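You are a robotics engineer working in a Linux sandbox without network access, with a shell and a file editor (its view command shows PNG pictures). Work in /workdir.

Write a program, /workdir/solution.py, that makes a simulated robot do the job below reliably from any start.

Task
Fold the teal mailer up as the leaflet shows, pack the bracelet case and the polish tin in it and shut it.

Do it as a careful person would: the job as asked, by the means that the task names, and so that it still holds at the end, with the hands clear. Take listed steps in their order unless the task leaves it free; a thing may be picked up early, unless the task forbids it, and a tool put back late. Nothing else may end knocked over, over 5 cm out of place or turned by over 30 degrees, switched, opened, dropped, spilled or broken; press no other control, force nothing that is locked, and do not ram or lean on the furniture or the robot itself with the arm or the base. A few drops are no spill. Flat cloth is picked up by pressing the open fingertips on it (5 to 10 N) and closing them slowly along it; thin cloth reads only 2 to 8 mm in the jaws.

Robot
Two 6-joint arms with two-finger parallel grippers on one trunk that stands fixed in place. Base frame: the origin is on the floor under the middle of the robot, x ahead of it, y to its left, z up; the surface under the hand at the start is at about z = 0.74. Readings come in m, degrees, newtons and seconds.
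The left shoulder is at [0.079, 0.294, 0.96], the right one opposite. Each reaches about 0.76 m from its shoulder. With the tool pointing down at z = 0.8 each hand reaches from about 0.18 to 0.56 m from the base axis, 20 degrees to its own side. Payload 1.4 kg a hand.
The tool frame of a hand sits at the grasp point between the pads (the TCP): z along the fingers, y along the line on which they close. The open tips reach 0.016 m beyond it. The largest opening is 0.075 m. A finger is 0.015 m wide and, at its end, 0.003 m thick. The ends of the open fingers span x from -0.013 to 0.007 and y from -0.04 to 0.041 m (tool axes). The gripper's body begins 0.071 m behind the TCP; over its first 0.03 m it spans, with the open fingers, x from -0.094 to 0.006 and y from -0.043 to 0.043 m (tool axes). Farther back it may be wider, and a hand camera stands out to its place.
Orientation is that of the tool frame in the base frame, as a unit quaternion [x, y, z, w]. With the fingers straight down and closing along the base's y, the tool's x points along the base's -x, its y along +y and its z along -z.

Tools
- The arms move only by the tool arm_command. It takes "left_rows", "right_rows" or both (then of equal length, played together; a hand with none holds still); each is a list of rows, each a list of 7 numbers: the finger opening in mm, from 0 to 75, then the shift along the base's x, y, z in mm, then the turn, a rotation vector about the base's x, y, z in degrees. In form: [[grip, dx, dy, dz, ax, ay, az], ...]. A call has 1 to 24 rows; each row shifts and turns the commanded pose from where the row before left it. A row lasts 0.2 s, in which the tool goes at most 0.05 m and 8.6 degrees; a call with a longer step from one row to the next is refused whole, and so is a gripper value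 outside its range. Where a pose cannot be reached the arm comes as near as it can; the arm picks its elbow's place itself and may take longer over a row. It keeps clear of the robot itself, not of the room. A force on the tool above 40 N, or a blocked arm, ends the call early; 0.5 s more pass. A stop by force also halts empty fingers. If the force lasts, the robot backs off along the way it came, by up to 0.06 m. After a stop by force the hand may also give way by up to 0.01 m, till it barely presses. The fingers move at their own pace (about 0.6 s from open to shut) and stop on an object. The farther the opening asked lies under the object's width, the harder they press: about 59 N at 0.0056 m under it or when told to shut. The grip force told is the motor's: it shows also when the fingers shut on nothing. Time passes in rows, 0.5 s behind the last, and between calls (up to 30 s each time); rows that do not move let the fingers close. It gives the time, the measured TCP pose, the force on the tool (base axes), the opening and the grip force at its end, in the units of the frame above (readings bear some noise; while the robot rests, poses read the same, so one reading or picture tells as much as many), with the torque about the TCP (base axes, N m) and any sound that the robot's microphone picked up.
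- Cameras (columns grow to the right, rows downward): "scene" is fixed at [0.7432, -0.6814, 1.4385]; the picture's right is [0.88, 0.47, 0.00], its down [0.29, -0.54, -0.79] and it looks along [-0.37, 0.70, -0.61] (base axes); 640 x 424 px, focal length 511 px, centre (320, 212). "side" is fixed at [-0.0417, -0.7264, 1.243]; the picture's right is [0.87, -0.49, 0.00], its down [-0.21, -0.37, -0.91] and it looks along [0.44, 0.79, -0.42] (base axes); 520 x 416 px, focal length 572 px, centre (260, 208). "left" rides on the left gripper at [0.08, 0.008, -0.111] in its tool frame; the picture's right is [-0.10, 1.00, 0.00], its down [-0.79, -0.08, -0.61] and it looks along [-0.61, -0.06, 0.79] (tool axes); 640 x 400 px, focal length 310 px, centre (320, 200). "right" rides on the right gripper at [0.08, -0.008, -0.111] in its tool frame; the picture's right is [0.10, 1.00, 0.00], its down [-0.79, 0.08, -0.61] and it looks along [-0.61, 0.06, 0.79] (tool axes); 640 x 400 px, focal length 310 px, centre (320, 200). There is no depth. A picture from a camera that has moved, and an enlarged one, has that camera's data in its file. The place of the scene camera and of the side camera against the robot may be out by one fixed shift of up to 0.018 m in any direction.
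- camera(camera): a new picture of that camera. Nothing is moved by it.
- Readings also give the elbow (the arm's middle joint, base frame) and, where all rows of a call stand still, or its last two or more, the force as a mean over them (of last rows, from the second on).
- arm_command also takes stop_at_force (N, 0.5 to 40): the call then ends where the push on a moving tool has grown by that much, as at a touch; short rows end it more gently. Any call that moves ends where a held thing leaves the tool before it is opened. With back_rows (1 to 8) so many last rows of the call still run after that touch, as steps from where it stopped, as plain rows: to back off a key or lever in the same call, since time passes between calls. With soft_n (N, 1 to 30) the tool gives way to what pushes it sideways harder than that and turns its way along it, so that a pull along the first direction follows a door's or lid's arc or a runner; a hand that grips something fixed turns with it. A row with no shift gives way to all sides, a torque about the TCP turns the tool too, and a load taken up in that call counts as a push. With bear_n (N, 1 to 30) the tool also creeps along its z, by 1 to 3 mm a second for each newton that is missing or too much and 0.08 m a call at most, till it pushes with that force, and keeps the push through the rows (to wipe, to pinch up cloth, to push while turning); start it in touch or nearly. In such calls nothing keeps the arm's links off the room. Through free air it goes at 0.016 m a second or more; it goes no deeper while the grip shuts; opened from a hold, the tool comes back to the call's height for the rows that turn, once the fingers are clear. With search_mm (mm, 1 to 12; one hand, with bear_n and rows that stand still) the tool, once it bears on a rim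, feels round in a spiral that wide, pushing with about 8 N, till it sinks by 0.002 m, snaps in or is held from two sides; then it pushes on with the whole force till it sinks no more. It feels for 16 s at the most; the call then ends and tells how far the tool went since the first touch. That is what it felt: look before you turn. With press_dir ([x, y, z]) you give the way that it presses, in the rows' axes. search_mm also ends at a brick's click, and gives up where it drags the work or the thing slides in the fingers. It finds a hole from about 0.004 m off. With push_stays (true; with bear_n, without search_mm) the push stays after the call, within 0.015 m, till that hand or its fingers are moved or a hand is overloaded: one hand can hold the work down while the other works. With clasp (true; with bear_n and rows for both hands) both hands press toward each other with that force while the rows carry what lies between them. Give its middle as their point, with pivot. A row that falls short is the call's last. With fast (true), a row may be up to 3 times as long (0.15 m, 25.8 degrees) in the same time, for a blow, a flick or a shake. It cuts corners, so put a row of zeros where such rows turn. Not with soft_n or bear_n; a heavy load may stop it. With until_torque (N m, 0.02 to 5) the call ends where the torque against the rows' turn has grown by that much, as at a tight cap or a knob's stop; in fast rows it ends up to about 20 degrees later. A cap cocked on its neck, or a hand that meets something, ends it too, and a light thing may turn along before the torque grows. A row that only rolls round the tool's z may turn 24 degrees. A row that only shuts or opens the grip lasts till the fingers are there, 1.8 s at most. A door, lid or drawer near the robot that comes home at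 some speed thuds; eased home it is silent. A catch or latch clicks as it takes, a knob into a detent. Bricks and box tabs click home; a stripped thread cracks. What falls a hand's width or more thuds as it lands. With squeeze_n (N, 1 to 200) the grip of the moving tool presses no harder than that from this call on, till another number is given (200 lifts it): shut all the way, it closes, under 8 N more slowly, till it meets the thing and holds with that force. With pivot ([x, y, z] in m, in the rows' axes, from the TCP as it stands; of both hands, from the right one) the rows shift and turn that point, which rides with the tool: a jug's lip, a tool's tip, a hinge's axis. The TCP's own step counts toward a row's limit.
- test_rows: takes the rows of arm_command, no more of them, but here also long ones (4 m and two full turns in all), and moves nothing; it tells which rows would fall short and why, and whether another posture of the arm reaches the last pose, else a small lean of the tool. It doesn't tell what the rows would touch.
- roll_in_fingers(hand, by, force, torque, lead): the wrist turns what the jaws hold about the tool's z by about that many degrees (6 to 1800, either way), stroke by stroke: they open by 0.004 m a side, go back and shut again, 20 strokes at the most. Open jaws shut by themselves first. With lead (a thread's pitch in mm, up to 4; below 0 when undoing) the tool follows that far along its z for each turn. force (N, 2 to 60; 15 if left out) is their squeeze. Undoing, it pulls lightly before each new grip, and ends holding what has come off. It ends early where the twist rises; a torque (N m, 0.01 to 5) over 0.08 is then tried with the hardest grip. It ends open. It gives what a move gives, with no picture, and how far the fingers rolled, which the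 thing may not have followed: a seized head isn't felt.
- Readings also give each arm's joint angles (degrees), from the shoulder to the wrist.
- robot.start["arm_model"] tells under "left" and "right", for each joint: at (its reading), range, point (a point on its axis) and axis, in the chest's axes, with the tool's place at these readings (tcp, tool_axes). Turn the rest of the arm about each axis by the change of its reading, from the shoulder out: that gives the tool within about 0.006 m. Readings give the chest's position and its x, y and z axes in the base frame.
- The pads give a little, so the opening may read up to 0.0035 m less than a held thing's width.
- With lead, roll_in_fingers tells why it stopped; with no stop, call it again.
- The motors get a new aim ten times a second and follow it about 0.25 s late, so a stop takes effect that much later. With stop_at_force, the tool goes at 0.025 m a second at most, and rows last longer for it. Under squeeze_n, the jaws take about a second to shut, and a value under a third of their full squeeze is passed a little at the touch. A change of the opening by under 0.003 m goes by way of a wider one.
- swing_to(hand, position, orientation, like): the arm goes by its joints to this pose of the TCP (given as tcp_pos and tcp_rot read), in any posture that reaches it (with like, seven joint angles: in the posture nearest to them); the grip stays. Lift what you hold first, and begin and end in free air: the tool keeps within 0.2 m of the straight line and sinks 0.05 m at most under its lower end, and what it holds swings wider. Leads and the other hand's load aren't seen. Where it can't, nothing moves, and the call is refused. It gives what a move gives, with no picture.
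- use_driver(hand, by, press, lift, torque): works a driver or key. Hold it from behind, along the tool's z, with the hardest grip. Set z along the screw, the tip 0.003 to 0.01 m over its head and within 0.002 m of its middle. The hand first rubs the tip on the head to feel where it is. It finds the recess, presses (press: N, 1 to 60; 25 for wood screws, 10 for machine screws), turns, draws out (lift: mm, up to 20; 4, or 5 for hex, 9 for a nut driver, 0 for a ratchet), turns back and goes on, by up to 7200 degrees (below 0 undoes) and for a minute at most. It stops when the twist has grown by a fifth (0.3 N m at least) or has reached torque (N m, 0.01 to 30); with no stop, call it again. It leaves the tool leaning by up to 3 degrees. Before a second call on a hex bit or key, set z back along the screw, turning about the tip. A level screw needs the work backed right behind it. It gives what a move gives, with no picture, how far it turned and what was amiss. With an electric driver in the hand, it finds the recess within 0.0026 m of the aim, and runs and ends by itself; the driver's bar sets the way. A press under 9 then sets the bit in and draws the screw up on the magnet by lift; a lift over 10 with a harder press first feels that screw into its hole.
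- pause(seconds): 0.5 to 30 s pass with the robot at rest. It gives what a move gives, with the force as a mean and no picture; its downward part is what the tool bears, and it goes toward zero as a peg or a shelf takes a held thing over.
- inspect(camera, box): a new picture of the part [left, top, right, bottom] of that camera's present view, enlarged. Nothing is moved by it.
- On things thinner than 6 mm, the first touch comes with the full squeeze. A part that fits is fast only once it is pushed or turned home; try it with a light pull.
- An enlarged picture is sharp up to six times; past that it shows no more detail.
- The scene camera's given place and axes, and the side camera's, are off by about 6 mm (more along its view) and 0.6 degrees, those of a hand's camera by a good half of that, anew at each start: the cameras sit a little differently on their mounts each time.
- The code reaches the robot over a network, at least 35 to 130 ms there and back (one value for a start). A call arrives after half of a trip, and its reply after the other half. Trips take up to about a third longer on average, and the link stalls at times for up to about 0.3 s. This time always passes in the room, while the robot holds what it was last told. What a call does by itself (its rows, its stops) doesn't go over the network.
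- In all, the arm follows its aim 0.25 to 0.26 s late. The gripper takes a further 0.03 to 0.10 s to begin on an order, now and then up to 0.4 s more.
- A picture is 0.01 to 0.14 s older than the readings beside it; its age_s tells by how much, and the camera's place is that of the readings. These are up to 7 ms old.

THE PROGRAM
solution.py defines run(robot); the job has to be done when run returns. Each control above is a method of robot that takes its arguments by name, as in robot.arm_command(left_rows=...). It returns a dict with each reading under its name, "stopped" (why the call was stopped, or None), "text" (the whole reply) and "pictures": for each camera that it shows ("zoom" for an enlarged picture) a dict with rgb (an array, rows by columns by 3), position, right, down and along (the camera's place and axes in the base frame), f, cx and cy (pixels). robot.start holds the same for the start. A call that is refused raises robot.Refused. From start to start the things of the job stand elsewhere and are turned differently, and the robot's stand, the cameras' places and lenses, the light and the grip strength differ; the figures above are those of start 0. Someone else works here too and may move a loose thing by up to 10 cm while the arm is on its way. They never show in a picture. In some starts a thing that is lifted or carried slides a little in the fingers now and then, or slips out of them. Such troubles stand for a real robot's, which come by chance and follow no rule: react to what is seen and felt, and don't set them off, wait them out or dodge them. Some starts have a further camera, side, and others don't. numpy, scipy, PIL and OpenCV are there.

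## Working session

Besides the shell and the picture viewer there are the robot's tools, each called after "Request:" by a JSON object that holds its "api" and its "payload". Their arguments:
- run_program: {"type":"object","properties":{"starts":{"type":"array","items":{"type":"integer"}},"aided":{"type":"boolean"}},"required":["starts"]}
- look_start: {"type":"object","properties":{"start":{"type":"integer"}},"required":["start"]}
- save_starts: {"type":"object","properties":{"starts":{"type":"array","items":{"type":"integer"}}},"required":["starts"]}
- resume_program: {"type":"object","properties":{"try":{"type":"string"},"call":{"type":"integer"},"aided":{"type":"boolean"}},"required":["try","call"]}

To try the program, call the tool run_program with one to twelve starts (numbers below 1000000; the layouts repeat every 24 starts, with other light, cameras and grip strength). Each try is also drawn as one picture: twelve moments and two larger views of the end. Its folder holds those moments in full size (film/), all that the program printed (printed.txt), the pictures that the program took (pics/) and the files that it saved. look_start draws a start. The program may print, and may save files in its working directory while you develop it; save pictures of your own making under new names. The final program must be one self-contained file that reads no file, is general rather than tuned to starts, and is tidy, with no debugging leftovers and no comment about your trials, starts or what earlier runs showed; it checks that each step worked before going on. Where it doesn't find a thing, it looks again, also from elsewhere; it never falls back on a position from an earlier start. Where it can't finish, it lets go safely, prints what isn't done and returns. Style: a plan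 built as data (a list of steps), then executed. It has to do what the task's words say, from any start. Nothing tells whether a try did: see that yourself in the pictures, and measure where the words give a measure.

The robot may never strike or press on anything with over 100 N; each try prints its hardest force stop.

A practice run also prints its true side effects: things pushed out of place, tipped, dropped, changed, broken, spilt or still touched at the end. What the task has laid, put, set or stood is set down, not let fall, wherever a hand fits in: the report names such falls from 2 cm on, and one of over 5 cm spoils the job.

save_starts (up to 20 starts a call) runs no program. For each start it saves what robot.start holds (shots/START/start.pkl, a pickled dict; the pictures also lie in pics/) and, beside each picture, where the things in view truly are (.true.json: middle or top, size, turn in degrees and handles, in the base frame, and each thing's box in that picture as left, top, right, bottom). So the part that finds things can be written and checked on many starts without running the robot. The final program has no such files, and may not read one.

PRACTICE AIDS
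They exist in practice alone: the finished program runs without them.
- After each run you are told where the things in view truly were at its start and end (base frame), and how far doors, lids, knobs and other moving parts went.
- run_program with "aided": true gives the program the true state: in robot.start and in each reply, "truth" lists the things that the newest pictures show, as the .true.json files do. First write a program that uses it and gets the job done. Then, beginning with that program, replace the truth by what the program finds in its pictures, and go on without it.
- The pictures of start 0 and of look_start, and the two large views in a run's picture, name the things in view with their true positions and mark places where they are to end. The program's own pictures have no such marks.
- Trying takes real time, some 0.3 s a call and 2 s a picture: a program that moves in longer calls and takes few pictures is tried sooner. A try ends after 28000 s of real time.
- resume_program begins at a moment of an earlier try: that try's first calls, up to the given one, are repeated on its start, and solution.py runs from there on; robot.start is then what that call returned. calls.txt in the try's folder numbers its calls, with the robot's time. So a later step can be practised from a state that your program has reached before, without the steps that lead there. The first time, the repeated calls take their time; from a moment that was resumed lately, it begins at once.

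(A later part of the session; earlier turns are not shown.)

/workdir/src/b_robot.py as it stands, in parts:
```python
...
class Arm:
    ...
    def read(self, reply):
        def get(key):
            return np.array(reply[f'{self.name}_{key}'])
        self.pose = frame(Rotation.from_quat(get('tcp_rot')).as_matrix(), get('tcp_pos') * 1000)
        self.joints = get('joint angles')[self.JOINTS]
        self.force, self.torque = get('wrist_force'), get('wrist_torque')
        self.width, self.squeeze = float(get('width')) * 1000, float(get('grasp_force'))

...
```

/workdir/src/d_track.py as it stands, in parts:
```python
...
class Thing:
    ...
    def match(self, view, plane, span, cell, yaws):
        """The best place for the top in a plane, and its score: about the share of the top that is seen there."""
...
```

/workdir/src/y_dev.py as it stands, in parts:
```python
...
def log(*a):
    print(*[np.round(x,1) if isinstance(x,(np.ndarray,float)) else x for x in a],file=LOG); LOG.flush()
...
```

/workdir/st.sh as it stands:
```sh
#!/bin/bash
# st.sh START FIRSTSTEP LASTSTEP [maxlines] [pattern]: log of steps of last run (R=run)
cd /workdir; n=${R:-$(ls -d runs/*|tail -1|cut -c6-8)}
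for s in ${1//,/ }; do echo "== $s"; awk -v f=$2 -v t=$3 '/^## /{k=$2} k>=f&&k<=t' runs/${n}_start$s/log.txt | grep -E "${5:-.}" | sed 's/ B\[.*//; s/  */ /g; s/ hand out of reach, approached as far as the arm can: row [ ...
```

Request:
{"api": "run_program", "payload": {"starts": [30,41,33,34,37,39,42,43,45,46], "aided": true}}

```text
start 30: the program ran to its end; ended at 873 s after 638 calls; force stops 0; side effects: none; picture: runs/078_start30/film.png
truly, at the start (base frame, m): teal mailer middle [0.503, 0.014, 0.741], turned 158.0 degrees; bracelet case middle [0.576, 0.343, 0.748], turned 15.0 degrees; teal mailer inside top [0.503, 0.013, 0.742], turned 158.0 degrees; polish tin middle [0.442, -0.44, 0.748], turned -177.0 degrees; teal mailer right side middle [0.397, 0.058, 0.741], turned to -0.0 degrees (shut 90.0, open 0.0); teal mailer right front ear middle [0.432, 0.142, 0.741], turned to -0.0 degrees (shut 90.0, open 0.0); teal mailer right back ear middle [0.363, -0.027, 0.741], turned to 0.0 degrees (shut 90.0, open 0.0); teal mailer front wall middle [0.539, 0.1, 0.741], turned to -0.0 degrees (shut 90.0, open 0.0); teal mailer wall top middle [0.55, 0.129, 0.741], turned to -0.0 degrees (shut 90.0, open 0.0); copper face plate middle [0.55, -0.7, 0.747], turned -90.0 degrees; teal mailer inner wall middle [0.562, 0.157, 0.741], turned to -0.0 degrees (shut 90.0, open 0.0); teal mailer right lid wing middle [0.336, -0.119, 0.741], turned to 0.0 degrees (shut 90.0, open 0.0); teal mailer back wall middle [0.468, -0.072, 0.741], turned to -0.0 degrees (shut 90.0, open 0.0); teal mailer lid flap middle [0.401, -0.234, 0.741], turned to -0.0 degrees (shut 90.0, open 0.0); straight brass ray middle [0.442, -0.847, 0.745], turned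 86.0 degrees; teal mailer lid middle [0.434, -0.155, 0.741], turned to -0.0 degrees (shut 90.0, open 0.0)
truly, at the end (base frame, m): teal mailer middle [0.465, 0.15, 0.741], turned -180.0 degrees; teal mailer right front ear middle [0.408, 0.212, 0.769], turned to 89.6 degrees (shut 90.0, open 0.0); teal mailer wall top middle [0.464, 0.213, 0.798], turned to 88.5 degrees (shut 90.0, open 0.0); teal mailer front wall middle [0.464, 0.215, 0.77], turned to 89.5 degrees (shut 90.0, open 0.0); teal mailer inner wall middle [0.464, 0.21, 0.77], turned to 90.7 degrees (shut 90.0, open 0.0); teal mailer right side middle [0.379, 0.149, 0.77], turned to 89.6 degrees (shut 90.0, open 0.0); teal mailer right lid wing middle [0.387, 0.147, 0.774], turned to 102.2 degrees (shut 90.0, open 0.0); teal mailer lid middle [0.465, 0.145, 0.795], turned to 94.8 degrees (shut 90.0, open 0.0); teal mailer right back ear middle [0.409, 0.087, 0.769], turned to 89.9 degrees (shut 90.0, open 0.0); teal mailer left side middle [0.551, 0.151, 0.77], turned to 89.9 degrees (shut 90.0, open 0.0); teal mailer back wall middle [0.466, 0.085, 0.77], turned to 88.1 degrees (shut 90.0, open 0.0)
truly, parts that move: teal mailer right side turns from 90 (shut) to 0 (open) degrees: -0 at the start, -3 to 147.2 on the way, 89.6 at the end; teal mailer right front ear turns from 90 (shut) to 0 (open) degrees: -0 at the start, -13 to 150.8 on the way, 89.6 at the end; teal mailer right back ear turns from 90 (shut) to 0 (open) degrees: 0 at the start, -13.2 to 156 on the way, 89.9 at the end; teal mailer front wall turns from 90 (shut) to 0 (open) degrees: -0 at the start, -0.3 to 90.4 on the way, 89.5 at the end; teal mailer wall top turns from 90 (shut) to 0 (open) degrees: -0 at the start, -0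 to 99.6 on the way, 88.5 at the end; teal mailer inner wall turns from 90 (shut) to 0 (open) degrees: -0 at the start, -0 to 103.3 on the way, 90.7 at the end; teal mailer right lid wing turns from 90 (shut) to 0 (open) degrees: 0 at the start, 0 to 172 on the way, 102.2 at the end; teal mailer back wall turns from 90 (shut) to 0 (open) degrees: -0 at the start, -11.2 to 90.5 on the way, 88.1 at the end

start 41: the program ran to its end; ended at 828 s after 615 calls; force stops 0; side effects: none; picture: runs/078_start41/film.png
truly, at the start (base frame, m): teal mailer middle [0.461, -0.088, 0.741], turned 179.0 degrees; bracelet case middle [0.386, 0.277, 0.748], turned -88.0 degrees; teal mailer inside top [0.461, -0.089, 0.742], turned 179.0 degrees; polish tin middle [0.333, -0.488, 0.748], turned -179.0 degrees; teal mailer right front ear middle [0.349, 0.006, 0.741], turned to -0.0 degrees (shut 90.0, open 0.0); teal mailer right side middle [0.346, -0.086, 0.741], turned to -0.0 degrees (shut 90.0, open 0.0); teal mailer wall top middle [0.464, 0.036, 0.741], turned to -0.0 degrees (shut 90.0, open 0.0); teal mailer front wall middle [0.463, 0.005, 0.741], turned to -0.0 degrees (shut 90.0, open 0.0); teal mailer inner wall middle [0.465, 0.066, 0.741], turned to -0.0 degrees (shut 90.0, open 0.0); teal mailer right back ear middle [0.345, -0.177, 0.741], turned to 0.0 degrees (shut 90.0, open 0.0); teal mailer back wall middle [0.459, -0.181, 0.741], turned to -0.0 degrees (shut 90.0, open 0.0); teal mailer left front ear middle [0.577, 0.001, 0.741], turned to -0.0 degrees (shut 90.0, open 0.0); teal mailer right lid wing middle [0.353, -0.272, 0.741], turned to 0.0 degrees (shut 90.0, open 0.0); teal mailer left side middle [0.576, -0.091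, 0.741], turned to -0.0 degrees (shut 90.0, open 0.0); teal mailer lid flap middle [0.455, -0.356, 0.741], turned to -0.0 degrees (shut 90.0, open 0.0); teal mailer lid middle [0.457, -0.271, 0.741], turned to -0.0 degrees (shut 90.0, open 0.0)
truly, at the end (base frame, m): teal mailer middle [0.412, 0.139, 0.741], turned 178.0 degrees; teal mailer wall top middle [0.413, 0.201, 0.798], turned to 94.5 degrees (shut 90.0, open 0.0); teal mailer front wall middle [0.414, 0.203, 0.77], turned to 89.5 degrees (shut 90.0, open 0.0); teal mailer inner wall middle [0.413, 0.198, 0.77], turned to 84.8 degrees (shut 90.0, open 0.0); teal mailer right lid wing middle [0.333, 0.138, 0.774], turned to 100.4 degrees (shut 90.0, open 0.0); teal mailer right side middle [0.326, 0.141, 0.77], turned to 90.1 degrees (shut 90.0, open 0.0); teal mailer lid middle [0.412, 0.133, 0.795], turned to 94.8 degrees (shut 90.0, open 0.0); teal mailer left side middle [0.497, 0.136, 0.77], turned to 90.7 degrees (shut 90.0, open 0.0); teal mailer right back ear middle [0.353, 0.078, 0.769], turned to 89.5 degrees (shut 90.0, open 0.0); teal mailer back wall middle [0.41, 0.073, 0.77], turned to 88.0 degrees (shut 90.0, open 0.0)
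truly, parts that move: teal mailer right front ear turns from 90 (shut) to 0 (open) degrees: -0 at the start, -9.7 to 146.9 on the way, 89.6 at the end; teal mailer right side turns from 90 (shut) to 0 (open) degrees: -0 at the start, -0.2 to 145.6 on the way, 90.1 at the end; teal mailer wall top turns from 90 (shut) to 0 (open) degrees: -0 at the start, -0 to 102.3 on the way, 94.5 at the end; teal mailer front wall turns from 90 (shut) to 0 (open) degrees: -0 at the start, -0.1 to 90.6 on the way, 89.5 at the end; teal mailer inner wall turns from 90 (shut) to 0 (open) degrees: -0 at the start, -0 to 104.2 on the way, 84.8 at the end; teal mailer right back ear turns from 90 (shut) to 0 (open) degrees: 0 at the start, -10 to 156.6 on the way, 89.5 at the end; teal mailer back wall turns from 90 (shut) to 0 (open) degrees: -0 at the start, -11.2 to 90.5 on the way, 88 at the end; teal mailer left front ear turns from 90 (shut) to 0 (open) degrees: -0 at the start, -2.7 to 151.5 on the way, 89.6 at the end
solution.py:1386: RuntimeWarning: Mean of empty slice.
  log('   boxed', camera, shown[inside].mean() * 100, shown[around].mean() * 100, teal[inside & shown].mean() * 100, (teal & around & shown).sum() / inside.sum() * 100)  #dev
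  ret = ret.dtype.type(ret / rcount)

start 33: the program ran to its end; ended at 936 s after 652 calls; force stops 0; side effects: none; picture: runs/078_start33/film.png
truly, at the start (base frame, m): teal mailer middle [0.504, -0.074, 0.741], turned 18.0 degrees; bracelet case middle [0.656, 0.294, 0.748], turned 42.0 degrees; teal mailer inside top [0.504, -0.072, 0.742], turned 18.0 degrees; polish tin middle [0.496, -0.424, 0.748], turned -58.0 degrees; teal mailer left side middle [0.395, -0.11, 0.741], turned to -0.0 degrees (shut 90.0, open 0.0); teal mailer left front ear middle [0.424, -0.196, 0.741], turned to -0.0 degrees (shut 90.0, open 0.0); teal mailer left back ear middle [0.367, -0.022, 0.741], turned to 0.0 degrees (shut 90.0, open 0.0); teal mailer left lid wing middle [0.347, 0.071, 0.741], turned to 0.0 degrees (shut 90.0, open 0.0); teal mailer front wall middle [0.533, -0.162, 0.741], turned to -0.0 degrees (shut 90.0, open 0.0); teal mailer back wall middle [0.475, 0.015, 0.741], turned to -0.0 degrees (shut 90.0, open 0.0); teal mailer wall top middle [0.543, -0.191, 0.741], turned to -0.0 degrees (shut 90.0, open 0.0); teal mailer inner wall middle [0.553, -0.22, 0.741], turned to -0.0 degrees (shut 90.0, open 0.0); teal mailer lid flap middle [0.42, 0.181, 0.741], turned to -0.0 degrees (shut 90.0, open 0.0); teal mailer lid middle [0.447, 0.1, 0.741], turned to -0.0 degrees (shut 90.0, open 0.0); teal mailer right side middle [0.613, -0.038, 0.741], turned to -0.0 degrees (shut 90.0, open 0.0); teal mailer right front ear middle [0.641, -0.125, 0.741], turned to -0.0 degrees (shut 90.0, open 0.0)
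truly, at the end (base frame, m): teal mailer middle [0.422, -0.145, 0.741], turned 1.0 degrees; teal mailer wall top middle [0.423, -0.207, 0.798], turned to 88.6 degrees (shut 90.0, open 0.0); teal mailer front wall middle [0.424, -0.21, 0.77], turned to 89.5 degrees (shut 90.0, open 0.0); teal mailer lid flap middle [0.423, -0.201, 0.768], turned to 85.2 degrees (shut 90.0, open 0.0); teal mailer left lid wing middle [0.344, -0.144, 0.774], turned to 102.1 degrees (shut 90.0, open 0.0); teal mailer left side middle [0.336, -0.147, 0.77], turned to 89.7 degrees (shut 90.0, open 0.0); teal mailer lid middle [0.422, -0.139, 0.795], turned to 94.7 degrees (shut 90.0, open 0.0); teal mailer left back ear middle [0.364, -0.084, 0.769], turned to 89.5 degrees (shut 90.0, open 0.0); teal mailer right side middle [0.507, -0.143, 0.77], turned to 91.0 degrees (shut 90.0, open 0.0); teal mailer back wall middle [0.42, -0.079, 0.77], turned to 88.1 degrees (shut 90.0, open 0.0); copper face plate middle [0.5, -0.65, 0.747], turned -90.0 degrees
truly, parts that move: teal mailer left side turns from 90 (shut) to 0 (open) degrees: -0 at the start, -0.1 to 143.7 on the way, 89.7 at the end; teal mailer left front ear turns from 90 (shut) to 0 (open) degrees: -0 at the start, -6.4 to 147.6 on the way, 89.6 at the end; teal mailer left back ear turns from 90 (shut) to 0 (open) degrees: 0 at the start, -6.4 to 157 on the way, 89.5 at the end; teal mailer left lid wing turns from 90 (shut) to 0 (open) degrees: 0 at the start, -0.1 to 172 on the way, 102.1 at the end; teal mailer front wall turns from 90 (shut) to 0 (open) degrees: -0 at the start, -0.3 to 91.3 on the way, 89.5 at the end; teal mailer back wall turns from 90 (shut) to 0 (open) degrees: -0 at the start, -10.8 to 90.5 on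 the way, 88.1 at the end; teal mailer wall top turns from 90 (shut) to 0 (open) degrees: -0 at the start, -0 to 101.4 on the way, 88.6 at the end; teal mailer inner wall turns from 90 (shut) to 0 (open) degrees: -0 at the start, -0 to 107 on the way, 90.6 at the end

start 34: the program ran to its end; ended at 986 s after 713 calls; force stops 0; side effects: none; picture: runs/078_start34/film.png
truly, at the start (base frame, m): teal mailer middle [0.444, 0.077, 0.741], turned -164.0 degrees; bracelet case middle [0.458, 0.427, 0.748], turned -10.0 degrees; teal mailer inside top [0.444, 0.076, 0.742], turned -164.0 degrees; polish tin middle [0.344, -0.245, 0.748], turned -66.0 degrees; teal mailer right back ear middle [0.359, -0.042, 0.741], turned to 0.0 degrees (shut 90.0, open 0.0); teal mailer right lid wing middle [0.395, -0.13, 0.741], turned to 0.0 degrees (shut 90.0, open 0.0); teal mailer right side middle [0.334, 0.046, 0.741], turned to -0.0 degrees (shut 90.0, open 0.0); teal mailer back wall middle [0.469, -0.013, 0.741], turned to -0.0 degrees (shut 90.0, open 0.0); teal mailer lid middle [0.494, -0.099, 0.741], turned to -0.0 degrees (shut 90.0, open 0.0); teal mailer inner wall middle [0.402, 0.226, 0.741], turned to -0.0 degrees (shut 90.0, open 0.0); teal mailer right front ear middle [0.309, 0.134, 0.741], turned to -0.0 degrees (shut 90.0, open 0.0); teal mailer wall top middle [0.41, 0.197, 0.741], turned to -0.0 degrees (shut 90.0, open 0.0); teal mailer front wall middle [0.419, 0.167, 0.741], turned to -0.0 degrees (shut 90.0, open 0.0); teal mailer lid flap middle [0.517, -0.181, 0.741], turned to -0.0 degrees (shut 90.0, open 0.0); teal mailer left lid wing middle [0.595, -0.074, 0.741], turned to 0.0 degrees (shut 90.0, open 0.0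); teal mailer left back ear middle [0.579, 0.02, 0.741], turned to 0.0 degrees (shut 90.0, open 0.0)
truly, at the end (base frame, m): teal mailer wall top middle [0.411, 0.184, 0.798], turned to 80.2 degrees (shut 90.0, open 0.0); teal mailer front wall middle [0.411, 0.186, 0.77], turned to 89.6 degrees (shut 90.0, open 0.0); teal mailer inner wall middle [0.411, 0.181, 0.771], turned to 99.0 degrees (shut 90.0, open 0.0); teal mailer lid flap middle [0.411, 0.178, 0.769], turned to 85.7 degrees (shut 90.0, open 0.0); teal mailer lid middle [0.409, 0.116, 0.796], turned to 94.2 degrees (shut 90.0, open 0.0); teal mailer right lid wing middle [0.331, 0.121, 0.775], turned to 102.0 degrees (shut 90.0, open 0.0); teal mailer right side middle [0.323, 0.125, 0.77], turned to 89.6 degrees (shut 90.0, open 0.0); teal mailer left lid wing middle [0.489, 0.116, 0.774], turned to 96.9 degrees (shut 90.0, open 0.0); teal mailer left side middle [0.494, 0.118, 0.77], turned to 90.8 degrees (shut 90.0, open 0.0); teal mailer right back ear middle [0.35, 0.061, 0.769], turned to 89.5 degrees (shut 90.0, open 0.0); teal mailer back wall middle [0.407, 0.056, 0.77], turned to 88.0 degrees (shut 90.0, open 0.0); copper face plate middle [0.4, -0.6, 0.747], turned -90.0 degrees
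truly, parts that move: teal mailer right back ear turns from 90 (shut) to 0 (open) degrees: 0 at the start, -10.3 to 156.7 on the way, 89.5 at the end; teal mailer right lid wing turns from 90 (shut) to 0 (open) degrees: 0 at the start, 0 to 172 on the way, 102 at the end; teal mailer right side turns from 90 (shut) to 0 (open) degrees: -0 at the start, -0 to 145.8 on the way, 89.6 at the end; teal mailer back wall turns from 90 (shut) to 0 (open) degrees: -0 at the start, -10.9 to 90.4 on the way, 88 at the end; teal mailer lid turns from 90 (shut) to 0 (open) degrees: -0 at the start, -0.5 to 94.3 on the way, 94.2 at the end; teal mailer inner wall turns from 90 (shut) to 0 (open) degrees: -0 at the start, -0 to 109 on the way, 99 at the end; teal mailer right front ear turns from 90 (shut) to 0 (open) degrees: -0 at the start, -10.1 to 154.2 on the way, 89.6 at the end; teal mailer wall top turns from 90 (shut) to 0 (open) degrees: -0 at the start, -0 to 101.3 on the way, 80.2 at the end

start 37: the program ran to its end; ended at 1042 s after 744 calls; force stops 0; side effects: none; picture: runs/078_start37/film.png
truly, at the start (base frame, m): teal mailer middle [0.457, 0.171, 0.741], turned 147.0 degrees; bracelet case middle [0.523, 0.462, 0.748], turned -21.0 degrees; teal mailer inside top [0.456, 0.17, 0.742], turned 147.0 degrees; polish tin middle [0.417, -0.217, 0.748], turned -151.0 degrees; copper face plate middle [0.45, -0.55, 0.747], turned -90.0 degrees; teal mailer right front ear middle [0.412, 0.311, 0.741], turned to -0.0 degrees (shut 90.0, open 0.0); teal mailer right side middle [0.361, 0.234, 0.741], turned to -0.0 degrees (shut 90.0, open 0.0); teal mailer right back ear middle [0.311, 0.158, 0.741], turned to 0.0 degrees (shut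 90.0, open 0.0); teal mailer front wall middle [0.508, 0.249, 0.741], turned to -0.0 degrees (shut 90.0, open 0.0); teal mailer wall top middle [0.525, 0.275, 0.741], turned to -0.0 degrees (shut 90.0, open 0.0); teal mailer inner wall middle [0.542, 0.3, 0.741], turned to -0.0 degrees (shut 90.0, open 0.0); wavy copper ray middle [0.391, -0.702, 0.745], turned 89.0 degrees; teal mailer back wall middle [0.406, 0.093, 0.741], turned to -0.0 degrees (shut 90.0, open 0.0); straight brass ray middle [0.342, -0.697, 0.745], turned 86.0 degrees; straight brass ray middle [0.445, -0.697, 0.745], turned 88.0 degrees; teal mailer right lid wing middle [0.268, 0.073, 0.741], turned to 0.0 degrees (shut 90.0, open 0.0)
truly, at the end (base frame, m): teal mailer middle [0.437, 0.173, 0.741], turned -179.0 degrees; teal mailer wall top middle [0.436, 0.236, 0.798], turned to 88.0 degrees (shut 90.0, open 0.0); teal mailer front wall middle [0.436, 0.238, 0.77], turned to 89.5 degrees (shut 90.0, open 0.0); teal mailer inner wall middle [0.436, 0.233, 0.77], turned to 91.3 degrees (shut 90.0, open 0.0); teal mailer right lid wing middle [0.359, 0.169, 0.774], turned to 102.1 degrees (shut 90.0, open 0.0); teal mailer right side middle [0.351, 0.172, 0.77], turned to 89.6 degrees (shut 90.0, open 0.0); teal mailer lid middle [0.437, 0.168, 0.795], turned to 94.8 degrees (shut 90.0, open 0.0); teal mailer right back ear middle [0.381, 0.11, 0.769], turned to 89.6 degrees (shut 90.0, open 0.0); teal mailer left lid wing middle [0.517, 0.171, 0.774], turned to 98.5 degrees (shut 90.0, open 0.0); teal mailer left side middle [0.523, 0.174, 0.77], turned to 90.8 degrees (shut 90.0, open 0.0); teal mailer back wall middle [0.438, 0.108, 0.77], turned to 88.1 degrees (shut 90.0, open 0.0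); copper face plate middle [0.45, -0.55, 0.747], turned -90.0 degrees; wavy copper ray middle [0.391, -0.702, 0.745], turned 89.0 degrees; straight brass ray middle [0.445, -0.697, 0.745], turned 88.0 degrees; straight brass ray middle [0.497, -0.697, 0.745], turned 87.0 degrees; leaflet middle [0.729, 0.108, 0.873], turned -100.0 degrees
truly, parts that move: teal mailer right front ear turns from 90 (shut) to 0 (open) degrees: -0 at the start, -14.2 to 147 on the way, 89.6 at the end; teal mailer right side turns from 90 (shut) to 0 (open) degrees: -0 at the start, -8.5 to 147.8 on the way, 89.6 at the end; teal mailer right back ear turns from 90 (shut) to 0 (open) degrees: 0 at the start, -14.4 to 152.5 on the way, 89.6 at the end; teal mailer front wall turns from 90 (shut) to 0 (open) degrees: -0 at the start, -0.5 to 90.4 on the way, 89.5 at the end; teal mailer wall top turns from 90 (shut) to 0 (open) degrees: -0 at the start, -0 to 95.6 on the way, 88 at the end; teal mailer inner wall turns from 90 (shut) to 0 (open) degrees: -0 at the start, -0.1 to 107.4 on the way, 91.3 at the end; teal mailer back wall turns from 90 (shut) to 0 (open) degrees: -0 at the start, -10.8 to 90.5 on the way, 88.1 at the end; teal mailer right lid wing turns from 90 (shut) to 0 (open) degrees: 0 at the start, 0 to 172 on the way, 102.1 at the end

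start 39: the program ran to its end; ended at 834 s after 601 calls; force stops 1, the hardest at 40 N; side effects: none; picture: runs/078_start39/film.png
truly, at the start (base frame, m): teal mailer middle [0.464, -0.172, 0.741], turned 0.0 degrees; bracelet case middle [0.431, 0.302, 0.748], turned -16.0 degrees; teal mailer inside top [0.464, -0.171, 0.742], turned 0.0 degrees; polish tin middle [0.495, -0.39, 0.748], turned -136.0 degrees; teal mailer left lid wing middle [0.361, 0.015, 0.741], turned to 0.0 degrees (shut 90.0, open 0.0); teal mailer lid flap middle [0.466, 0.096, 0.741], turned to -0.0 degrees (shut 90.0, open 0.0); teal mailer lid middle [0.465, 0.011, 0.741], turned to -0.0 degrees (shut 90.0, open 0.0); teal mailer left back ear middle [0.35, -0.08, 0.741], turned to 0.0 degrees (shut 90.0, open 0.0); teal mailer back wall middle [0.464, -0.079, 0.741], turned to -0.0 degrees (shut 90.0, open 0.0); teal mailer left side middle [0.349, -0.171, 0.741], turned to -0.0 degrees (shut 90.0, open 0.0); teal mailer right lid wing middle [0.569, 0.013, 0.741], turned to 0.0 degrees (shut 90.0, open 0.0); copper face plate middle [0.5, -0.7, 0.747], turned -90.0 degrees; straight brass ray middle [0.392, -0.847, 0.745], turned 86.0 degrees; teal mailer right back ear middle [0.579, -0.081, 0.741], turned to 0.0 degrees (shut 90.0, open 0.0); teal mailer inner wall middle [0.463, -0.327, 0.741], turned to -0.0 degrees (shut 90.0, open 0.0); wavy copper ray middle [0.441, -0.852, 0.745], turned 89.0 degrees
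truly, at the end (base frame, m): teal mailer middle [0.424, -0.14, 0.741], turned -4.0 degrees; teal mailer wall top middle [0.42, -0.203, 0.798], turned to 89.0 degrees (shut 90.0, open 0.0); teal mailer front wall middle [0.42, -0.205, 0.77], turned to 89.5 degrees (shut 90.0, open 0.0); teal mailer inner wall middle [0.42, -0.2, 0.77], turned to 90.3 degrees (shut 90.0, open 0.0); teal mailer lid flap middle [0.421, -0.196, 0.768], turned to 85.1 degrees (shut 90.0, open 0.0); teal mailer left lid wing middle [0.346, -0.132, 0.774], turned to 100.8 degrees (shut 90.0, open 0.0); teal mailer left side middle [0.338, -0.134, 0.77], turned to 89.6 degrees (shut 90.0, open 0.0); teal mailer lid middle [0.425, -0.135, 0.795], turned to 94.7 degrees (shut 90.0, open 0.0); teal mailer right lid wing middle [0.505, -0.143, 0.774], turned to 95.5 degrees (shut 90.0, open 0.0); teal mailer right side middle [0.51, -0.146, 0.77], turned to 90.2 degrees (shut 90.0, open 0.0); teal mailer left back ear middle [0.372, -0.074, 0.769], turned to 89.6 degrees (shut 90.0, open 0.0); teal mailer back wall middle [0.429, -0.075, 0.77], turned to 88.0 degrees (shut 90.0, open 0.0); copper face plate middle [0.5, -0.7, 0.747], turned -90.0 degrees
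truly, parts that move: teal mailer left lid wing turns from 90 (shut) to 0 (open) degrees: 0 at the start, 0 to 172 on the way, 100.8 at the end; teal mailer lid flap turns from 90 (shut) to 0 (open) degrees: -0 at the start, -0 to 116.1 on the way, 85.1 at the end; teal mailer lid turns from 90 (shut) to 0 (open) degrees: -0 at the start, -0.6 to 94.8 on the way, 94.7 at the end; teal mailer left back ear turns from 90 (shut) to 0 (open) degrees: 0 at the start, -7.5 to 154.6 on the way, 89.6 at the end; teal mailer back wall turns from 90 (shut) to 0 (open) degrees: -0 at the start, -10.7 to 90.4 on the way, 88 at the end; teal mailer left side turns from 90 (shut) to 0 (open) degrees: -0 at the start, -0 to 144.4 on the way, 89.6 at the end; teal mailer right lid wing turns from 90 (shut) to 0 (open) degrees: 0 at the start, 0 to 161.1 on the way, 95.5 at the end; teal mailer right back ear turns from 90 (shut) to 0 (open) degrees: 0 at the start, -3.6 to 155.4 on the way, 89.5 at the end

start 42: the program ran to its end; ended at 918 s after 648 calls; force stops 0; side effects: none; picture: runs/078_start42/film.png
truly, at the start (base frame, m): teal mailer middle [0.34, 0.12, 0.741], turned 167.0 degrees; bracelet case middle [0.353, 0.353, 0.748], turned 166.0 degrees; teal mailer inside top [0.339, 0.119, 0.742], turned 167.0 degrees; polish tin middle [0.365, -0.271, 0.748], turned -178.0 degrees; teal mailer lid middle [0.299, -0.058, 0.741], turned to -0.0 degrees (shut 90.0, open 0.0); teal mailer right front ear middle [0.248, 0.235, 0.741], turned to -0.0 degrees (shut 90.0, open 0.0); teal mailer right lid wing middle [0.197, -0.038, 0.741], turned to 0.0 degrees (shut 90.0, open 0.0); teal mailer wall top middle [0.367, 0.241, 0.741], turned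 to -0.0 degrees (shut 90.0, open 0.0); teal mailer inner wall middle [0.374, 0.271, 0.741], turned to -0.0 degrees (shut 90.0, open 0.0); teal mailer front wall middle [0.36, 0.211, 0.741], turned to -0.0 degrees (shut 90.0, open 0.0); teal mailer back wall middle [0.319, 0.029, 0.741], turned to -0.0 degrees (shut 90.0, open 0.0); teal mailer lid flap middle [0.28, -0.141, 0.741], turned to -0.0 degrees (shut 90.0, open 0.0); teal mailer right back ear middle [0.208, 0.056, 0.741], turned to 0.0 degrees (shut 90.0, open 0.0); teal mailer right side middle [0.228, 0.146, 0.741], turned to -0.0 degrees (shut 90.0, open 0.0); teal mailer left lid wing middle [0.4, -0.084, 0.741], turned to 0.0 degrees (shut 90.0, open 0.0); teal mailer left back ear middle [0.431, 0.006, 0.741], turned to 0.0 degrees (shut 90.0, open 0.0)
truly, at the end (base frame, m): teal mailer middle [0.393, 0.141, 0.741], turned 179.0 degrees; teal mailer wall top middle [0.394, 0.204, 0.798], turned to 88.0 degrees (shut 90.0, open 0.0); teal mailer front wall middle [0.394, 0.206, 0.77], turned to 89.5 degrees (shut 90.0, open 0.0); teal mailer inner wall middle [0.394, 0.201, 0.77], turned to 91.3 degrees (shut 90.0, open 0.0); teal mailer left front ear middle [0.45, 0.202, 0.769], turned to 89.6 degrees (shut 90.0, open 0.0); teal mailer lid middle [0.393, 0.136, 0.795], turned to 94.6 degrees (shut 90.0, open 0.0); teal mailer right lid wing middle [0.315, 0.14, 0.774], turned to 101.8 degrees (shut 90.0, open 0.0); teal mailer right side middle [0.307, 0.143, 0.77], turned to 90.5 degrees (shut 90.0, open 0.0); teal mailer left lid wing middle [0.473, 0.136, 0.774], turned to 95.0 degrees (shut 90.0, open 0.0); teal mailer left side middle [0.478, 0.139, 0.77], turned to 90.8 degrees (shut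 90.0, open 0.0); teal mailer back wall middle [0.391, 0.076, 0.77], turned to 88.0 degrees (shut 90.0, open 0.0); copper face plate middle [0.35, -0.6, 0.747], turned -90.0 degrees; leaflet middle [0.678, 0.079, 0.873], turned -91.0 degrees; straight brass ray middle [0.397, -0.747, 0.745], turned 87.0 degrees
truly, parts that move: teal mailer lid turns from 90 (shut) to 0 (open) degrees: -0 at the start, -0.5 to 94.8 on the way, 94.6 at the end; teal mailer right front ear turns from 90 (shut) to 0 (open) degrees: -0 at the start, -11.9 to 152.8 on the way, 89.6 at the end; teal mailer right lid wing turns from 90 (shut) to 0 (open) degrees: 0 at the start, 0 to 172 on the way, 101.8 at the end; teal mailer wall top turns from 90 (shut) to 0 (open) degrees: -0 at the start, -0 to 102.9 on the way, 88 at the end; teal mailer inner wall turns from 90 (shut) to 0 (open) degrees: -0 at the start, -0.1 to 105.5 on the way, 91.3 at the end; teal mailer front wall turns from 90 (shut) to 0 (open) degrees: -0 at the start, -0.1 to 90.5 on the way, 89.5 at the end; teal mailer back wall turns from 90 (shut) to 0 (open) degrees: -0 at the start, -10.8 to 90.5 on the way, 88 at the end; teal mailer lid flap turns from 90 (shut) to 0 (open) degrees: -0 at the start, -0 to 116.7 on the way, 85.3 at the end

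start 43: the program ran to its end; ended at 897 s after 626 calls; force stops 0; side effects: none; picture: runs/078_start43/film.png
truly, at the start (base frame, m): teal mailer middle [0.336, -0.018, 0.741], turned 28.0 degrees; bracelet case middle [0.529, 0.441, 0.748], turned -48.0 degrees; teal mailer inside top [0.336, -0.017, 0.742], turned 28.0 degrees; polish tin middle [0.295, -0.328, 0.748], turned 140.0 degrees; teal mailer left front ear middle [0.278, -0.152, 0.741], turned to -0.0 degrees (shut 90.0, open 0.0); teal mailer front wall middle [0.38, -0.1, 0.741], turned to -0.0 degrees (shut 90.0, open 0.0); teal mailer wall top middle [0.394, -0.128, 0.741], turned to -0.0 degrees (shut 90.0, open 0.0); teal mailer left side middle [0.235, -0.071, 0.741], turned to -0.0 degrees (shut 90.0, open 0.0); teal mailer inner wall middle [0.408, -0.155, 0.741], turned to -0.0 degrees (shut 90.0, open 0.0); teal mailer left back ear middle [0.193, 0.01, 0.741], turned to 0.0 degrees (shut 90.0, open 0.0); teal mailer right front ear middle [0.48, -0.046, 0.741], turned to -0.0 degrees (shut 90.0, open 0.0); teal mailer back wall middle [0.293, 0.065, 0.741], turned to -0.0 degrees (shut 90.0, open 0.0); teal mailer right side middle [0.438, 0.035, 0.741], turned to -0.0 degrees (shut 90.0, open 0.0); teal mailer right back ear middle [0.395, 0.116, 0.741], turned to 0.0 degrees (shut 90.0, open 0.0); teal mailer left lid wing middle [0.158, 0.099, 0.741], turned to 0.0 degrees (shut 90.0, open 0.0); teal mailer lid middle [0.252, 0.144, 0.741], turned to -0.0 degrees (shut 90.0, open 0.0)
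truly, at the end (base frame, m): teal mailer middle [0.398, -0.126, 0.741], turned 1.0 degrees; teal mailer wall top middle [0.399, -0.189, 0.798], turned to 92.4 degrees (shut 90.0, open 0.0); teal mailer front wall middle [0.399, -0.191, 0.77], turned to 89.5 degrees (shut 90.0, open 0.0); teal mailer lid flap middle [0.399, -0.183, 0.767], turned to 84.6 degrees (shut 90.0, open 0.0); teal mailer lid middle [0.398, -0.121, 0.795], turned to 94.8 degrees (shut 90.0, open 0.0); teal mailer left lid wing middle [0.319, -0.124, 0.774], turned to 99.6 degrees (shut 90.0, open 0.0); teal mailer left side middle [0.312, -0.128, 0.77], turned to 90.0 degrees (shut 90.0, open 0.0); teal mailer right side middle [0.484, -0.125, 0.77], turned to 89.7 degrees (shut 90.0, open 0.0); teal mailer left back ear middle [0.341, -0.065, 0.769], turned to 89.5 degrees (shut 90.0, open 0.0); teal mailer back wall middle [0.397, -0.061, 0.77], turned to 88.0 degrees (shut 90.0, open 0.0); copper face plate middle [0.4, -0.6, 0.747], turned -90.0 degrees
truly, parts that move: teal mailer left front ear turns from 90 (shut) to 0 (open) degrees: -0 at the start, -11.3 to 148.4 on the way, 89.6 at the end; teal mailer front wall turns from 90 (shut) to 0 (open) degrees: -0 at the start, -0.1 to 90.6 on the way, 89.5 at the end; teal mailer wall top turns from 90 (shut) to 0 (open) degrees: -0 at the start, -0 to 102.4 on the way, 92.4 at the end; teal mailer left side turns from 90 (shut) to 0 (open) degrees: -0 at the start, -0 to 146.4 on the way, 90 at the end; teal mailer inner wall turns from 90 (shut) to 0 (open) degrees: -0 at the start, -0 to 106 on the way, 87.2 at the end; teal mailer left back ear turns from 90 (shut) to 0 (open) degrees: 0 at the start, -11.5 to 155.7 on the way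, 89.5 at the end; teal mailer right front ear turns from 90 (shut) to 0 (open) degrees: -0 at the start, -2.3 to 156 on the way, 89.6 at the end; teal mailer back wall turns from 90 (shut) to 0 (open) degrees: -0 at the start, -10.9 to 90.5 on the way, 88 at the end
solution.py:1386: RuntimeWarning: Mean of empty slice.
  log('   boxed', camera, shown[inside].mean() * 100, shown[around].mean() * 100, teal[inside & shown].mean() * 100, (teal & around & shown).sum() / inside.sum() * 100)  #dev
  ret = ret.dtype.type(ret / rcount)

start 45: the program ran to its end; ended at 911 s after 666 calls; force stops 0; side effects: none; picture: runs/078_start45/film.png
truly, at the start (base frame, m): teal mailer middle [0.383, -0.03, 0.741], turned -144.0 degrees; bracelet case middle [0.354, 0.333, 0.748], turned -7.0 degrees; teal mailer inside top [0.384, -0.031, 0.742], turned -144.0 degrees; polish tin middle [0.476, -0.294, 0.75], turned 5.0 degrees; teal mailer right back ear middle [0.343, -0.171, 0.741], turned to 0.0 degrees (shut 90.0, open 0.0); teal mailer right lid wing middle [0.407, -0.242, 0.741], turned to 0.0 degrees (shut 90.0, open 0.0); teal mailer left front ear middle [0.423, 0.111, 0.741], turned to -0.0 degrees (shut 90.0, open 0.0); teal mailer inner wall middle [0.293, 0.095, 0.741], turned to -0.0 degrees (shut 90.0, open 0.0); teal mailer wall top middle [0.311, 0.071, 0.741], turned to -0.0 degrees (shut 90.0, open 0.0); teal mailer right side middle [0.29, -0.097, 0.741], turned to 0.0 degrees (shut 90.0, open 0.0); teal mailer back wall middle [0.437, -0.106, 0.741], turned to 0.0 degrees (shut 90.0, open 0.0); teal mailer front wall middle [0.329, 0.045, 0.741], turned to -0.0 degrees (shut 90.0, open 0.0); teal mailer lid middle [0.489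, -0.179, 0.741], turned to -0.0 degrees (shut 90.0, open 0.0); teal mailer left side middle [0.476, 0.036, 0.741], turned to -0.0 degrees (shut 90.0, open 0.0); teal mailer lid flap middle [0.539, -0.248, 0.741], turned to -0.0 degrees (shut 90.0, open 0.0); teal mailer right front ear middle [0.237, -0.022, 0.741], turned to -0.0 degrees (shut 90.0, open 0.0)
truly, at the end (base frame, m): teal mailer middle [0.413, 0.165, 0.741], turned -179.0 degrees; teal mailer wall top middle [0.412, 0.228, 0.798], turned to 88.5 degrees (shut 90.0, open 0.0); teal mailer right front ear middle [0.355, 0.227, 0.769], turned to 89.6 degrees (shut 90.0, open 0.0); teal mailer front wall middle [0.412, 0.23, 0.77], turned to 89.5 degrees (shut 90.0, open 0.0); teal mailer inner wall middle [0.412, 0.225, 0.77], turned to 90.9 degrees (shut 90.0, open 0.0); teal mailer lid flap middle [0.412, 0.221, 0.767], turned to 85.0 degrees (shut 90.0, open 0.0); teal mailer lid middle [0.413, 0.16, 0.795], turned to 94.8 degrees (shut 90.0, open 0.0); teal mailer right lid wing middle [0.332, 0.161, 0.774], turned to 94.8 degrees (shut 90.0, open 0.0); teal mailer right side middle [0.327, 0.164, 0.77], turned to 89.7 degrees (shut 90.0, open 0.0); teal mailer left lid wing middle [0.495, 0.163, 0.773], turned to 90.5 degrees (shut 90.0, open 0.0); teal mailer left side middle [0.499, 0.166, 0.77], turned to 90.3 degrees (shut 90.0, open 0.0); teal mailer back wall middle [0.413, 0.1, 0.77], turned to 88.0 degrees (shut 90.0, open 0.0); teal mailer left back ear middle [0.47, 0.103, 0.769], turned to 89.5 degrees (shut 90.0, open 0.0); copper face plate middle [0.4, -0.65, 0.747], turned -90.0 degrees
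truly, parts that move: teal mailer right back ear turns from 90 (shut) to 0 (open) degrees: 0 at the start, -9.6 to 145 on the way, 89.5 at the end; teal mailer right lid wing turns from 90 (shut) to 0 (open) degrees: 0 at the start, 0 to 160.8 on the way, 94.8 at the end; teal mailer left front ear turns from 90 (shut) to 0 (open) degrees: -0 at the start, -2.5 to 159.1 on the way, 89.6 at the end; teal mailer inner wall turns from 90 (shut) to 0 (open) degrees: -0 at the start, -0.1 to 106.6 on the way, 90.9 at the end; teal mailer wall top turns from 90 (shut) to 0 (open) degrees: -0 at the start, -0 to 99.3 on the way, 88.5 at the end; teal mailer right side turns from 90 (shut) to 0 (open) degrees: 0 at the start, 0 to 145.4 on the way, 89.7 at the end; teal mailer back wall turns from 90 (shut) to 0 (open) degrees: 0 at the start, -11.2 to 90.4 on the way, 88 at the end; teal mailer front wall turns from 90 (shut) to 0 (open) degrees: -0 at the start, -0.1 to 91.1 on the way, 89.5 at the end

start 46: the program ran to its end; ended at 897 s after 667 calls; force stops 0; side effects: none; picture: runs/078_start46/film.png
truly, at the start (base frame, m): teal mailer middle [0.39, -0.061, 0.741], turned -179.0 degrees; bracelet case middle [0.285, 0.264, 0.748], turned -115.0 degrees; teal mailer inside top [0.39, -0.062, 0.742], turned -179.0 degrees; polish tin middle [0.242, -0.418, 0.748], turned 7.0 degrees; teal mailer right lid wing middle [0.288, -0.248, 0.741], turned to 0.0 degrees (shut 90.0, open 0.0); teal mailer lid middle [0.392, -0.243, 0.741], turned to -0.0 degrees (shut 90.0, open 0.0); teal mailer right front ear middle [0.275, 0.03, 0.741], turned to -0.0 degrees (shut 90.0, open 0.0); teal mailer wall top middle [0.389, 0.063, 0.741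], turned to -0.0 degrees (shut 90.0, open 0.0); teal mailer inner wall middle [0.388, 0.094, 0.741], turned to -0.0 degrees (shut 90.0, open 0.0); teal mailer front wall middle [0.389, 0.033, 0.741], turned to -0.0 degrees (shut 90.0, open 0.0); teal mailer right back ear middle [0.276, -0.153, 0.741], turned to 0.0 degrees (shut 90.0, open 0.0); teal mailer back wall middle [0.391, -0.154, 0.741], turned to -0.0 degrees (shut 90.0, open 0.0); teal mailer lid flap middle [0.392, -0.329, 0.741], turned to -0.0 degrees (shut 90.0, open 0.0); teal mailer right side middle [0.275, -0.062, 0.741], turned to -0.0 degrees (shut 90.0, open 0.0); teal mailer left lid wing middle [0.495, -0.246, 0.741], turned to 0.0 degrees (shut 90.0, open 0.0); teal mailer left back ear middle [0.505, -0.151, 0.741], turned to 0.0 degrees (shut 90.0, open 0.0)
truly, at the end (base frame, m): teal mailer middle [0.403, 0.18, 0.741], turned -178.0 degrees; teal mailer wall top middle [0.4, 0.243, 0.798], turned to 90.0 degrees (shut 90.0, open 0.0); teal mailer front wall middle [0.4, 0.245, 0.77], turned to 89.5 degrees (shut 90.0, open 0.0); teal mailer inner wall middle [0.4, 0.24, 0.77], turned to 89.3 degrees (shut 90.0, open 0.0); teal mailer lid middle [0.403, 0.175, 0.795], turned to 94.8 degrees (shut 90.0, open 0.0); teal mailer right lid wing middle [0.324, 0.174, 0.774], turned to 99.0 degrees (shut 90.0, open 0.0); teal mailer right side middle [0.316, 0.177, 0.77], turned to 89.8 degrees (shut 90.0, open 0.0); teal mailer left side middle [0.489, 0.183, 0.77], turned to 89.6 degrees (shut 90.0, open 0.0); teal mailer right back ear middle [0.348, 0.116, 0.769], turned to 89.5 degrees (shut 90.0, open 0.0); teal mailer back wall middle [0.405, 0.115, 0.77], turned to 88.0 degrees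 (shut 90.0, open 0.0); copper face plate middle [0.35, -0.7, 0.747], turned -90.0 degrees
truly, parts that move: teal mailer right lid wing turns from 90 (shut) to 0 (open) degrees: 0 at the start, 0 to 167.4 on the way, 99 at the end; teal mailer lid turns from 90 (shut) to 0 (open) degrees: -0 at the start, -0.6 to 94.8 on the way, 94.8 at the end; teal mailer right front ear turns from 90 (shut) to 0 (open) degrees: -0 at the start, -10.6 to 150.2 on the way, 89.6 at the end; teal mailer wall top turns from 90 (shut) to 0 (open) degrees: -0 at the start, -0 to 101.1 on the way, 90 at the end; teal mailer inner wall turns from 90 (shut) to 0 (open) degrees: -0 at the start, -0 to 100.1 on the way, 89.3 at the end; teal mailer front wall turns from 90 (shut) to 0 (open) degrees: -0 at the start, -0.1 to 90.5 on the way, 89.5 at the end; teal mailer right back ear turns from 90 (shut) to 0 (open) degrees: 0 at the start, -10.8 to 154.1 on the way, 89.5 at the end; teal mailer back wall turns from 90 (shut) to 0 (open) degrees: -0 at the start, -10.8 to 90.5 on the way, 88 at the end
```

```bash
cd /workdir; cat > dev/retries.py <<'P'
import sys,glob,re
for d in sorted(glob.glob('/workdir/runs/%s_start*'%sys.argv[1])):
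    out=[];k=None;t={}
    L=open(d+'/log.txt').read().split('\n'); cnt={}
    for l in L:
        m=re.match(r'## (\d+) .* t=(\d+)',l)
        if m: k=int(m[1]); t[k]=int(m[2])
        if l.startswith('!!'): out.append('%d:%s'%(k,l[11:55]))
        if 'out of reach' in l: cnt[k]=cnt.get(k,0)+1
    ks=sorted(t); dur={a:t[b]-t[a] for a,b in zip(ks,ks[1:])}
    globals().setdefault('D',{})[d.split('start')[-1]]=(dur,out,cnt)
import numpy as np
med={k:np.median([v[0].get(k,0) for v in D.values()]) for k in range(30)}
for s,(dur,out,cnt) in D.items(): print(s,'slow',{k:int(x-med[k]) for k,x in dur.items() if x>med[k]+12},'OOR',cnt,*out)
P
python3 dev/retries.py 078; grep -h "boxed" runs/078*/log.txt | awk '{printf "%s %d/%d/%d/%d; ",$2,$3,$4,$5,$6}'
```

```text
30 slow {} OOR {}
33 slow {6: 29} OOR {5: 1, 6: 1}
34 slow {1: 23, 2: 18, 3: 53, 11: 22} OOR {} 1:the fingers do not hold the polish tin
37 slow {3: 13, 18: 25, 21: 74, 27: 35} OOR {}
39 slow {} OOR {} 18:stopped in row 9 (right hand): the force on 
41 slow {1: 20} OOR {}
42 slow {3: 74} OOR {}
43 slow {} OOR {}
45 slow {2: 21, 3: 19} OOR {}
46 slow {1: 33} OOR {}
left 97/60/90/0; scene 55/30/99/0; side 84/61/97/0; right 96/61/90/0; scene 0/14/100/0; side 100/77/96/0; left 95/59/91/0; scene 100/100/96/0; side 43/55/98/0; left 97/60/90/0; scene 48/51/99/3; side 86/65/99/8; right 95/61/89/0; scene 100/100/96/0; side 100/84/98/9; left 97/62/91/0; scene 0/41/0/0; side 63/62/99/0; left 94/61/90/0; scene 14/43/85/0; side 100/85/96/8; right 93/58/89/0; scene 0/7/0/0; side 100/90/96/0; left 94/59/92/0; scene 100/100/97/0; side 53/43/97/0; left 93/62/90/0; scene 5/31/99/0; side 99/71/98/10; left 92/61/90/0; scene 6/35/100/0; side 98/71/97/9; 
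```

```bash
cd /workdir; ./st.sh 37 21 21 30 'scan|peak|hoist|!!|resync'; ./st.sh 37 27 27 40 '>>|shapes|!!' | cut -c1-110; ./st.sh 37,39 18 18 22 '>>|heard|!!|shapes' | cut -c1-130; ./st.sh 42,34 3 3 30 'scan|peak' | awk '{printf "%s ", $0} END{print ""}' | sed 's/ scan ns//g; s/margin [0-9.]*//g; s/F \[[^w]*w [0-9.]*//g'; ./st.sh 34 11 11 10 'scan|peak|!!'
```

```text
== 37
462 >> peak F [3 1 0] tip [ 9 202 13] w 75.0
 scan nw 0.0 true 0.5 margin 14.6
 scan nw 0.0 true 0.5 margin 29.4
484 >> peak F [ 1 -0 1] tip [ 9 201 12] w 75.0
 scan nw 0.0 true 0.5 margin 14.0
 scan nw 0.0 true 0.5 margin 29.7
502 >> hoisted nw=42 fs=91 bw=-2 tilt 42 F [-2 1 -1] tip [-24 -36 133] w 1.1
 scan nw 10.0 true 21.7 margin 6.0
 scan nw 12.5 true 21.7 margin 9.6
525 >> peak nw=172 F [ 3 -0 2] tip [ 10 202 10] w 75.0
 scan nw 105.0 true 102.6 margin 3.1
 scan nw 100.0 true 102.6 margin 8.5
== 37
650 >> a47 lid=44 bw=90 F [-0 1 3] tip [-4 43 86] w 74.7
656 >> cradle lid=60 F [1 2 1] tip [-0 43 65] w 74.6
665 >> bent flap=116 lid=53 F [ 2 -2 0] tip [ 0 -53 68] w 0.1
667 >> in3 F [ 0 -4 -0] tip [ -0 -52 70] w 0.1
669 >> in5 flap=114 lid=54 F [-1 -6 -2] tip [ -1 -56 68] w 0.1
671 >> in7 flap=107 lid=63 F [-1 -7 -1] tip [ -2 -63 65] w 0.1
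673 >> in8 flap=100 lid=75 F [-2 -9 -3] tip [ -3 -65 62] w 0.1
676 >> off lid=94 flap=86 F [-5 -3 -0] tip [-3 34 43] w 75.0
 shapes [176.3 195.1]
689 >> bent F [ 2 -1 0] tip [ -0 -49 67] w 0.1
691 >> in3 F [ 0 -1 0] tip [ 2 -38 70] w 0.1
694 >> off F [-5 -3 0] tip [-3 36 43] w 75.0
 shapes [174.5 179.2]
707 >> bent F [ 2 -1 -0] tip [ -0 -46 67] w 0.1
709 >> in3 F [ 1 -0 -1] tip [ 3 -37 70] w 0.1
712 >> off F [2 2 2] tip [-3 36 42] w 75.0
 shapes [176.5 199.1]
721 >> down F [-3 -1 4] tip [-9 31 41] w 74.8
725 >> free 
 shapes [214 53.7 45.9 47 ]
== 37
381 >> pinched iw=107 wt=73 tilt 1 F [-6 3 -2] tip [ -0 -66 8] w 5.3
384 >> rubbed iw=102 wt=78 F [ 5 -1 23] tip [ -1 -68 2] w 6.1
391 >> top wt=82 iw=97 F [ 1 -0 13] tip [ -1 -70 59] w 0.0
 shapes [257.8 183.4 181.2 190 ]
400 >> pinched F [-2 1 -0] tip [ 1 -67 8] w 6.0
403 >> rubbed iw=95 wt=85 F [ 6 -2 24] tip [ -2 -66 -1] w 6.0
 [409] heard: click, click
410 >> top wt=88 iw=91 F [ 2 -1 14] tip [ -1 -68 57] w 0.1
 shapes [252.6]
== 39
339 >> pinched iw=98 wt=83 F [-1 2 0] tip [ 3 -66 10] w 5.5
 [341] heard: click, click | stopped in row 9 (right hand): the force on the tool passed its limit at 40 N (the readings are from 
!! trouble stopped in row 9 (right hand): the force on the tool passed its limit at 40 N (the readings are from after the stop); t
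 shapes [176.7 147.1 135 139.7]
 shapes [271.1 235.6 219.3 225.7]
== 42  0.0 true 2.5   2.5 true 10.3   2.5 true 10.3   10.0 true 10.3   10.0 true 16.4   10.0 true 16.4   10.0 true 16.4   7.5 true 21.2   7.5 true 21.2   10.0 true 21.2   25.0 true 25.0   25.0 true 25.0   10.0 true 25.0   25.0 true 28.5   25.0 true 28.5   12.5 true 28.5  168 >> peak ns=147 nfe=-12 nbe=-12   85.0 true 86.7  == 34  0.0 true 2.4   0.0 true 4.8   0.0 true 4.9   0.0 true 6.6   2.5 true 6.6   5.0 true 16.7   17.5 true 16.7   15.0 true 16.7  219 >> peak ns=146 nfe=-10 nbe=-10   85.0 true 85.3  
== 34
336 >> peak fbe=112 fs=92 tilt 1 F [2 9 6] tip [-53 41 10] w 33.5
 scan fbe 67.5 true 65.8 margin 16.9
350 >> peak fbe=156 fs=76 F [2 1 1] tip [-48 15 8] w 32.4
 scan fbe 95.0 true 92.2 margin 18.1
```

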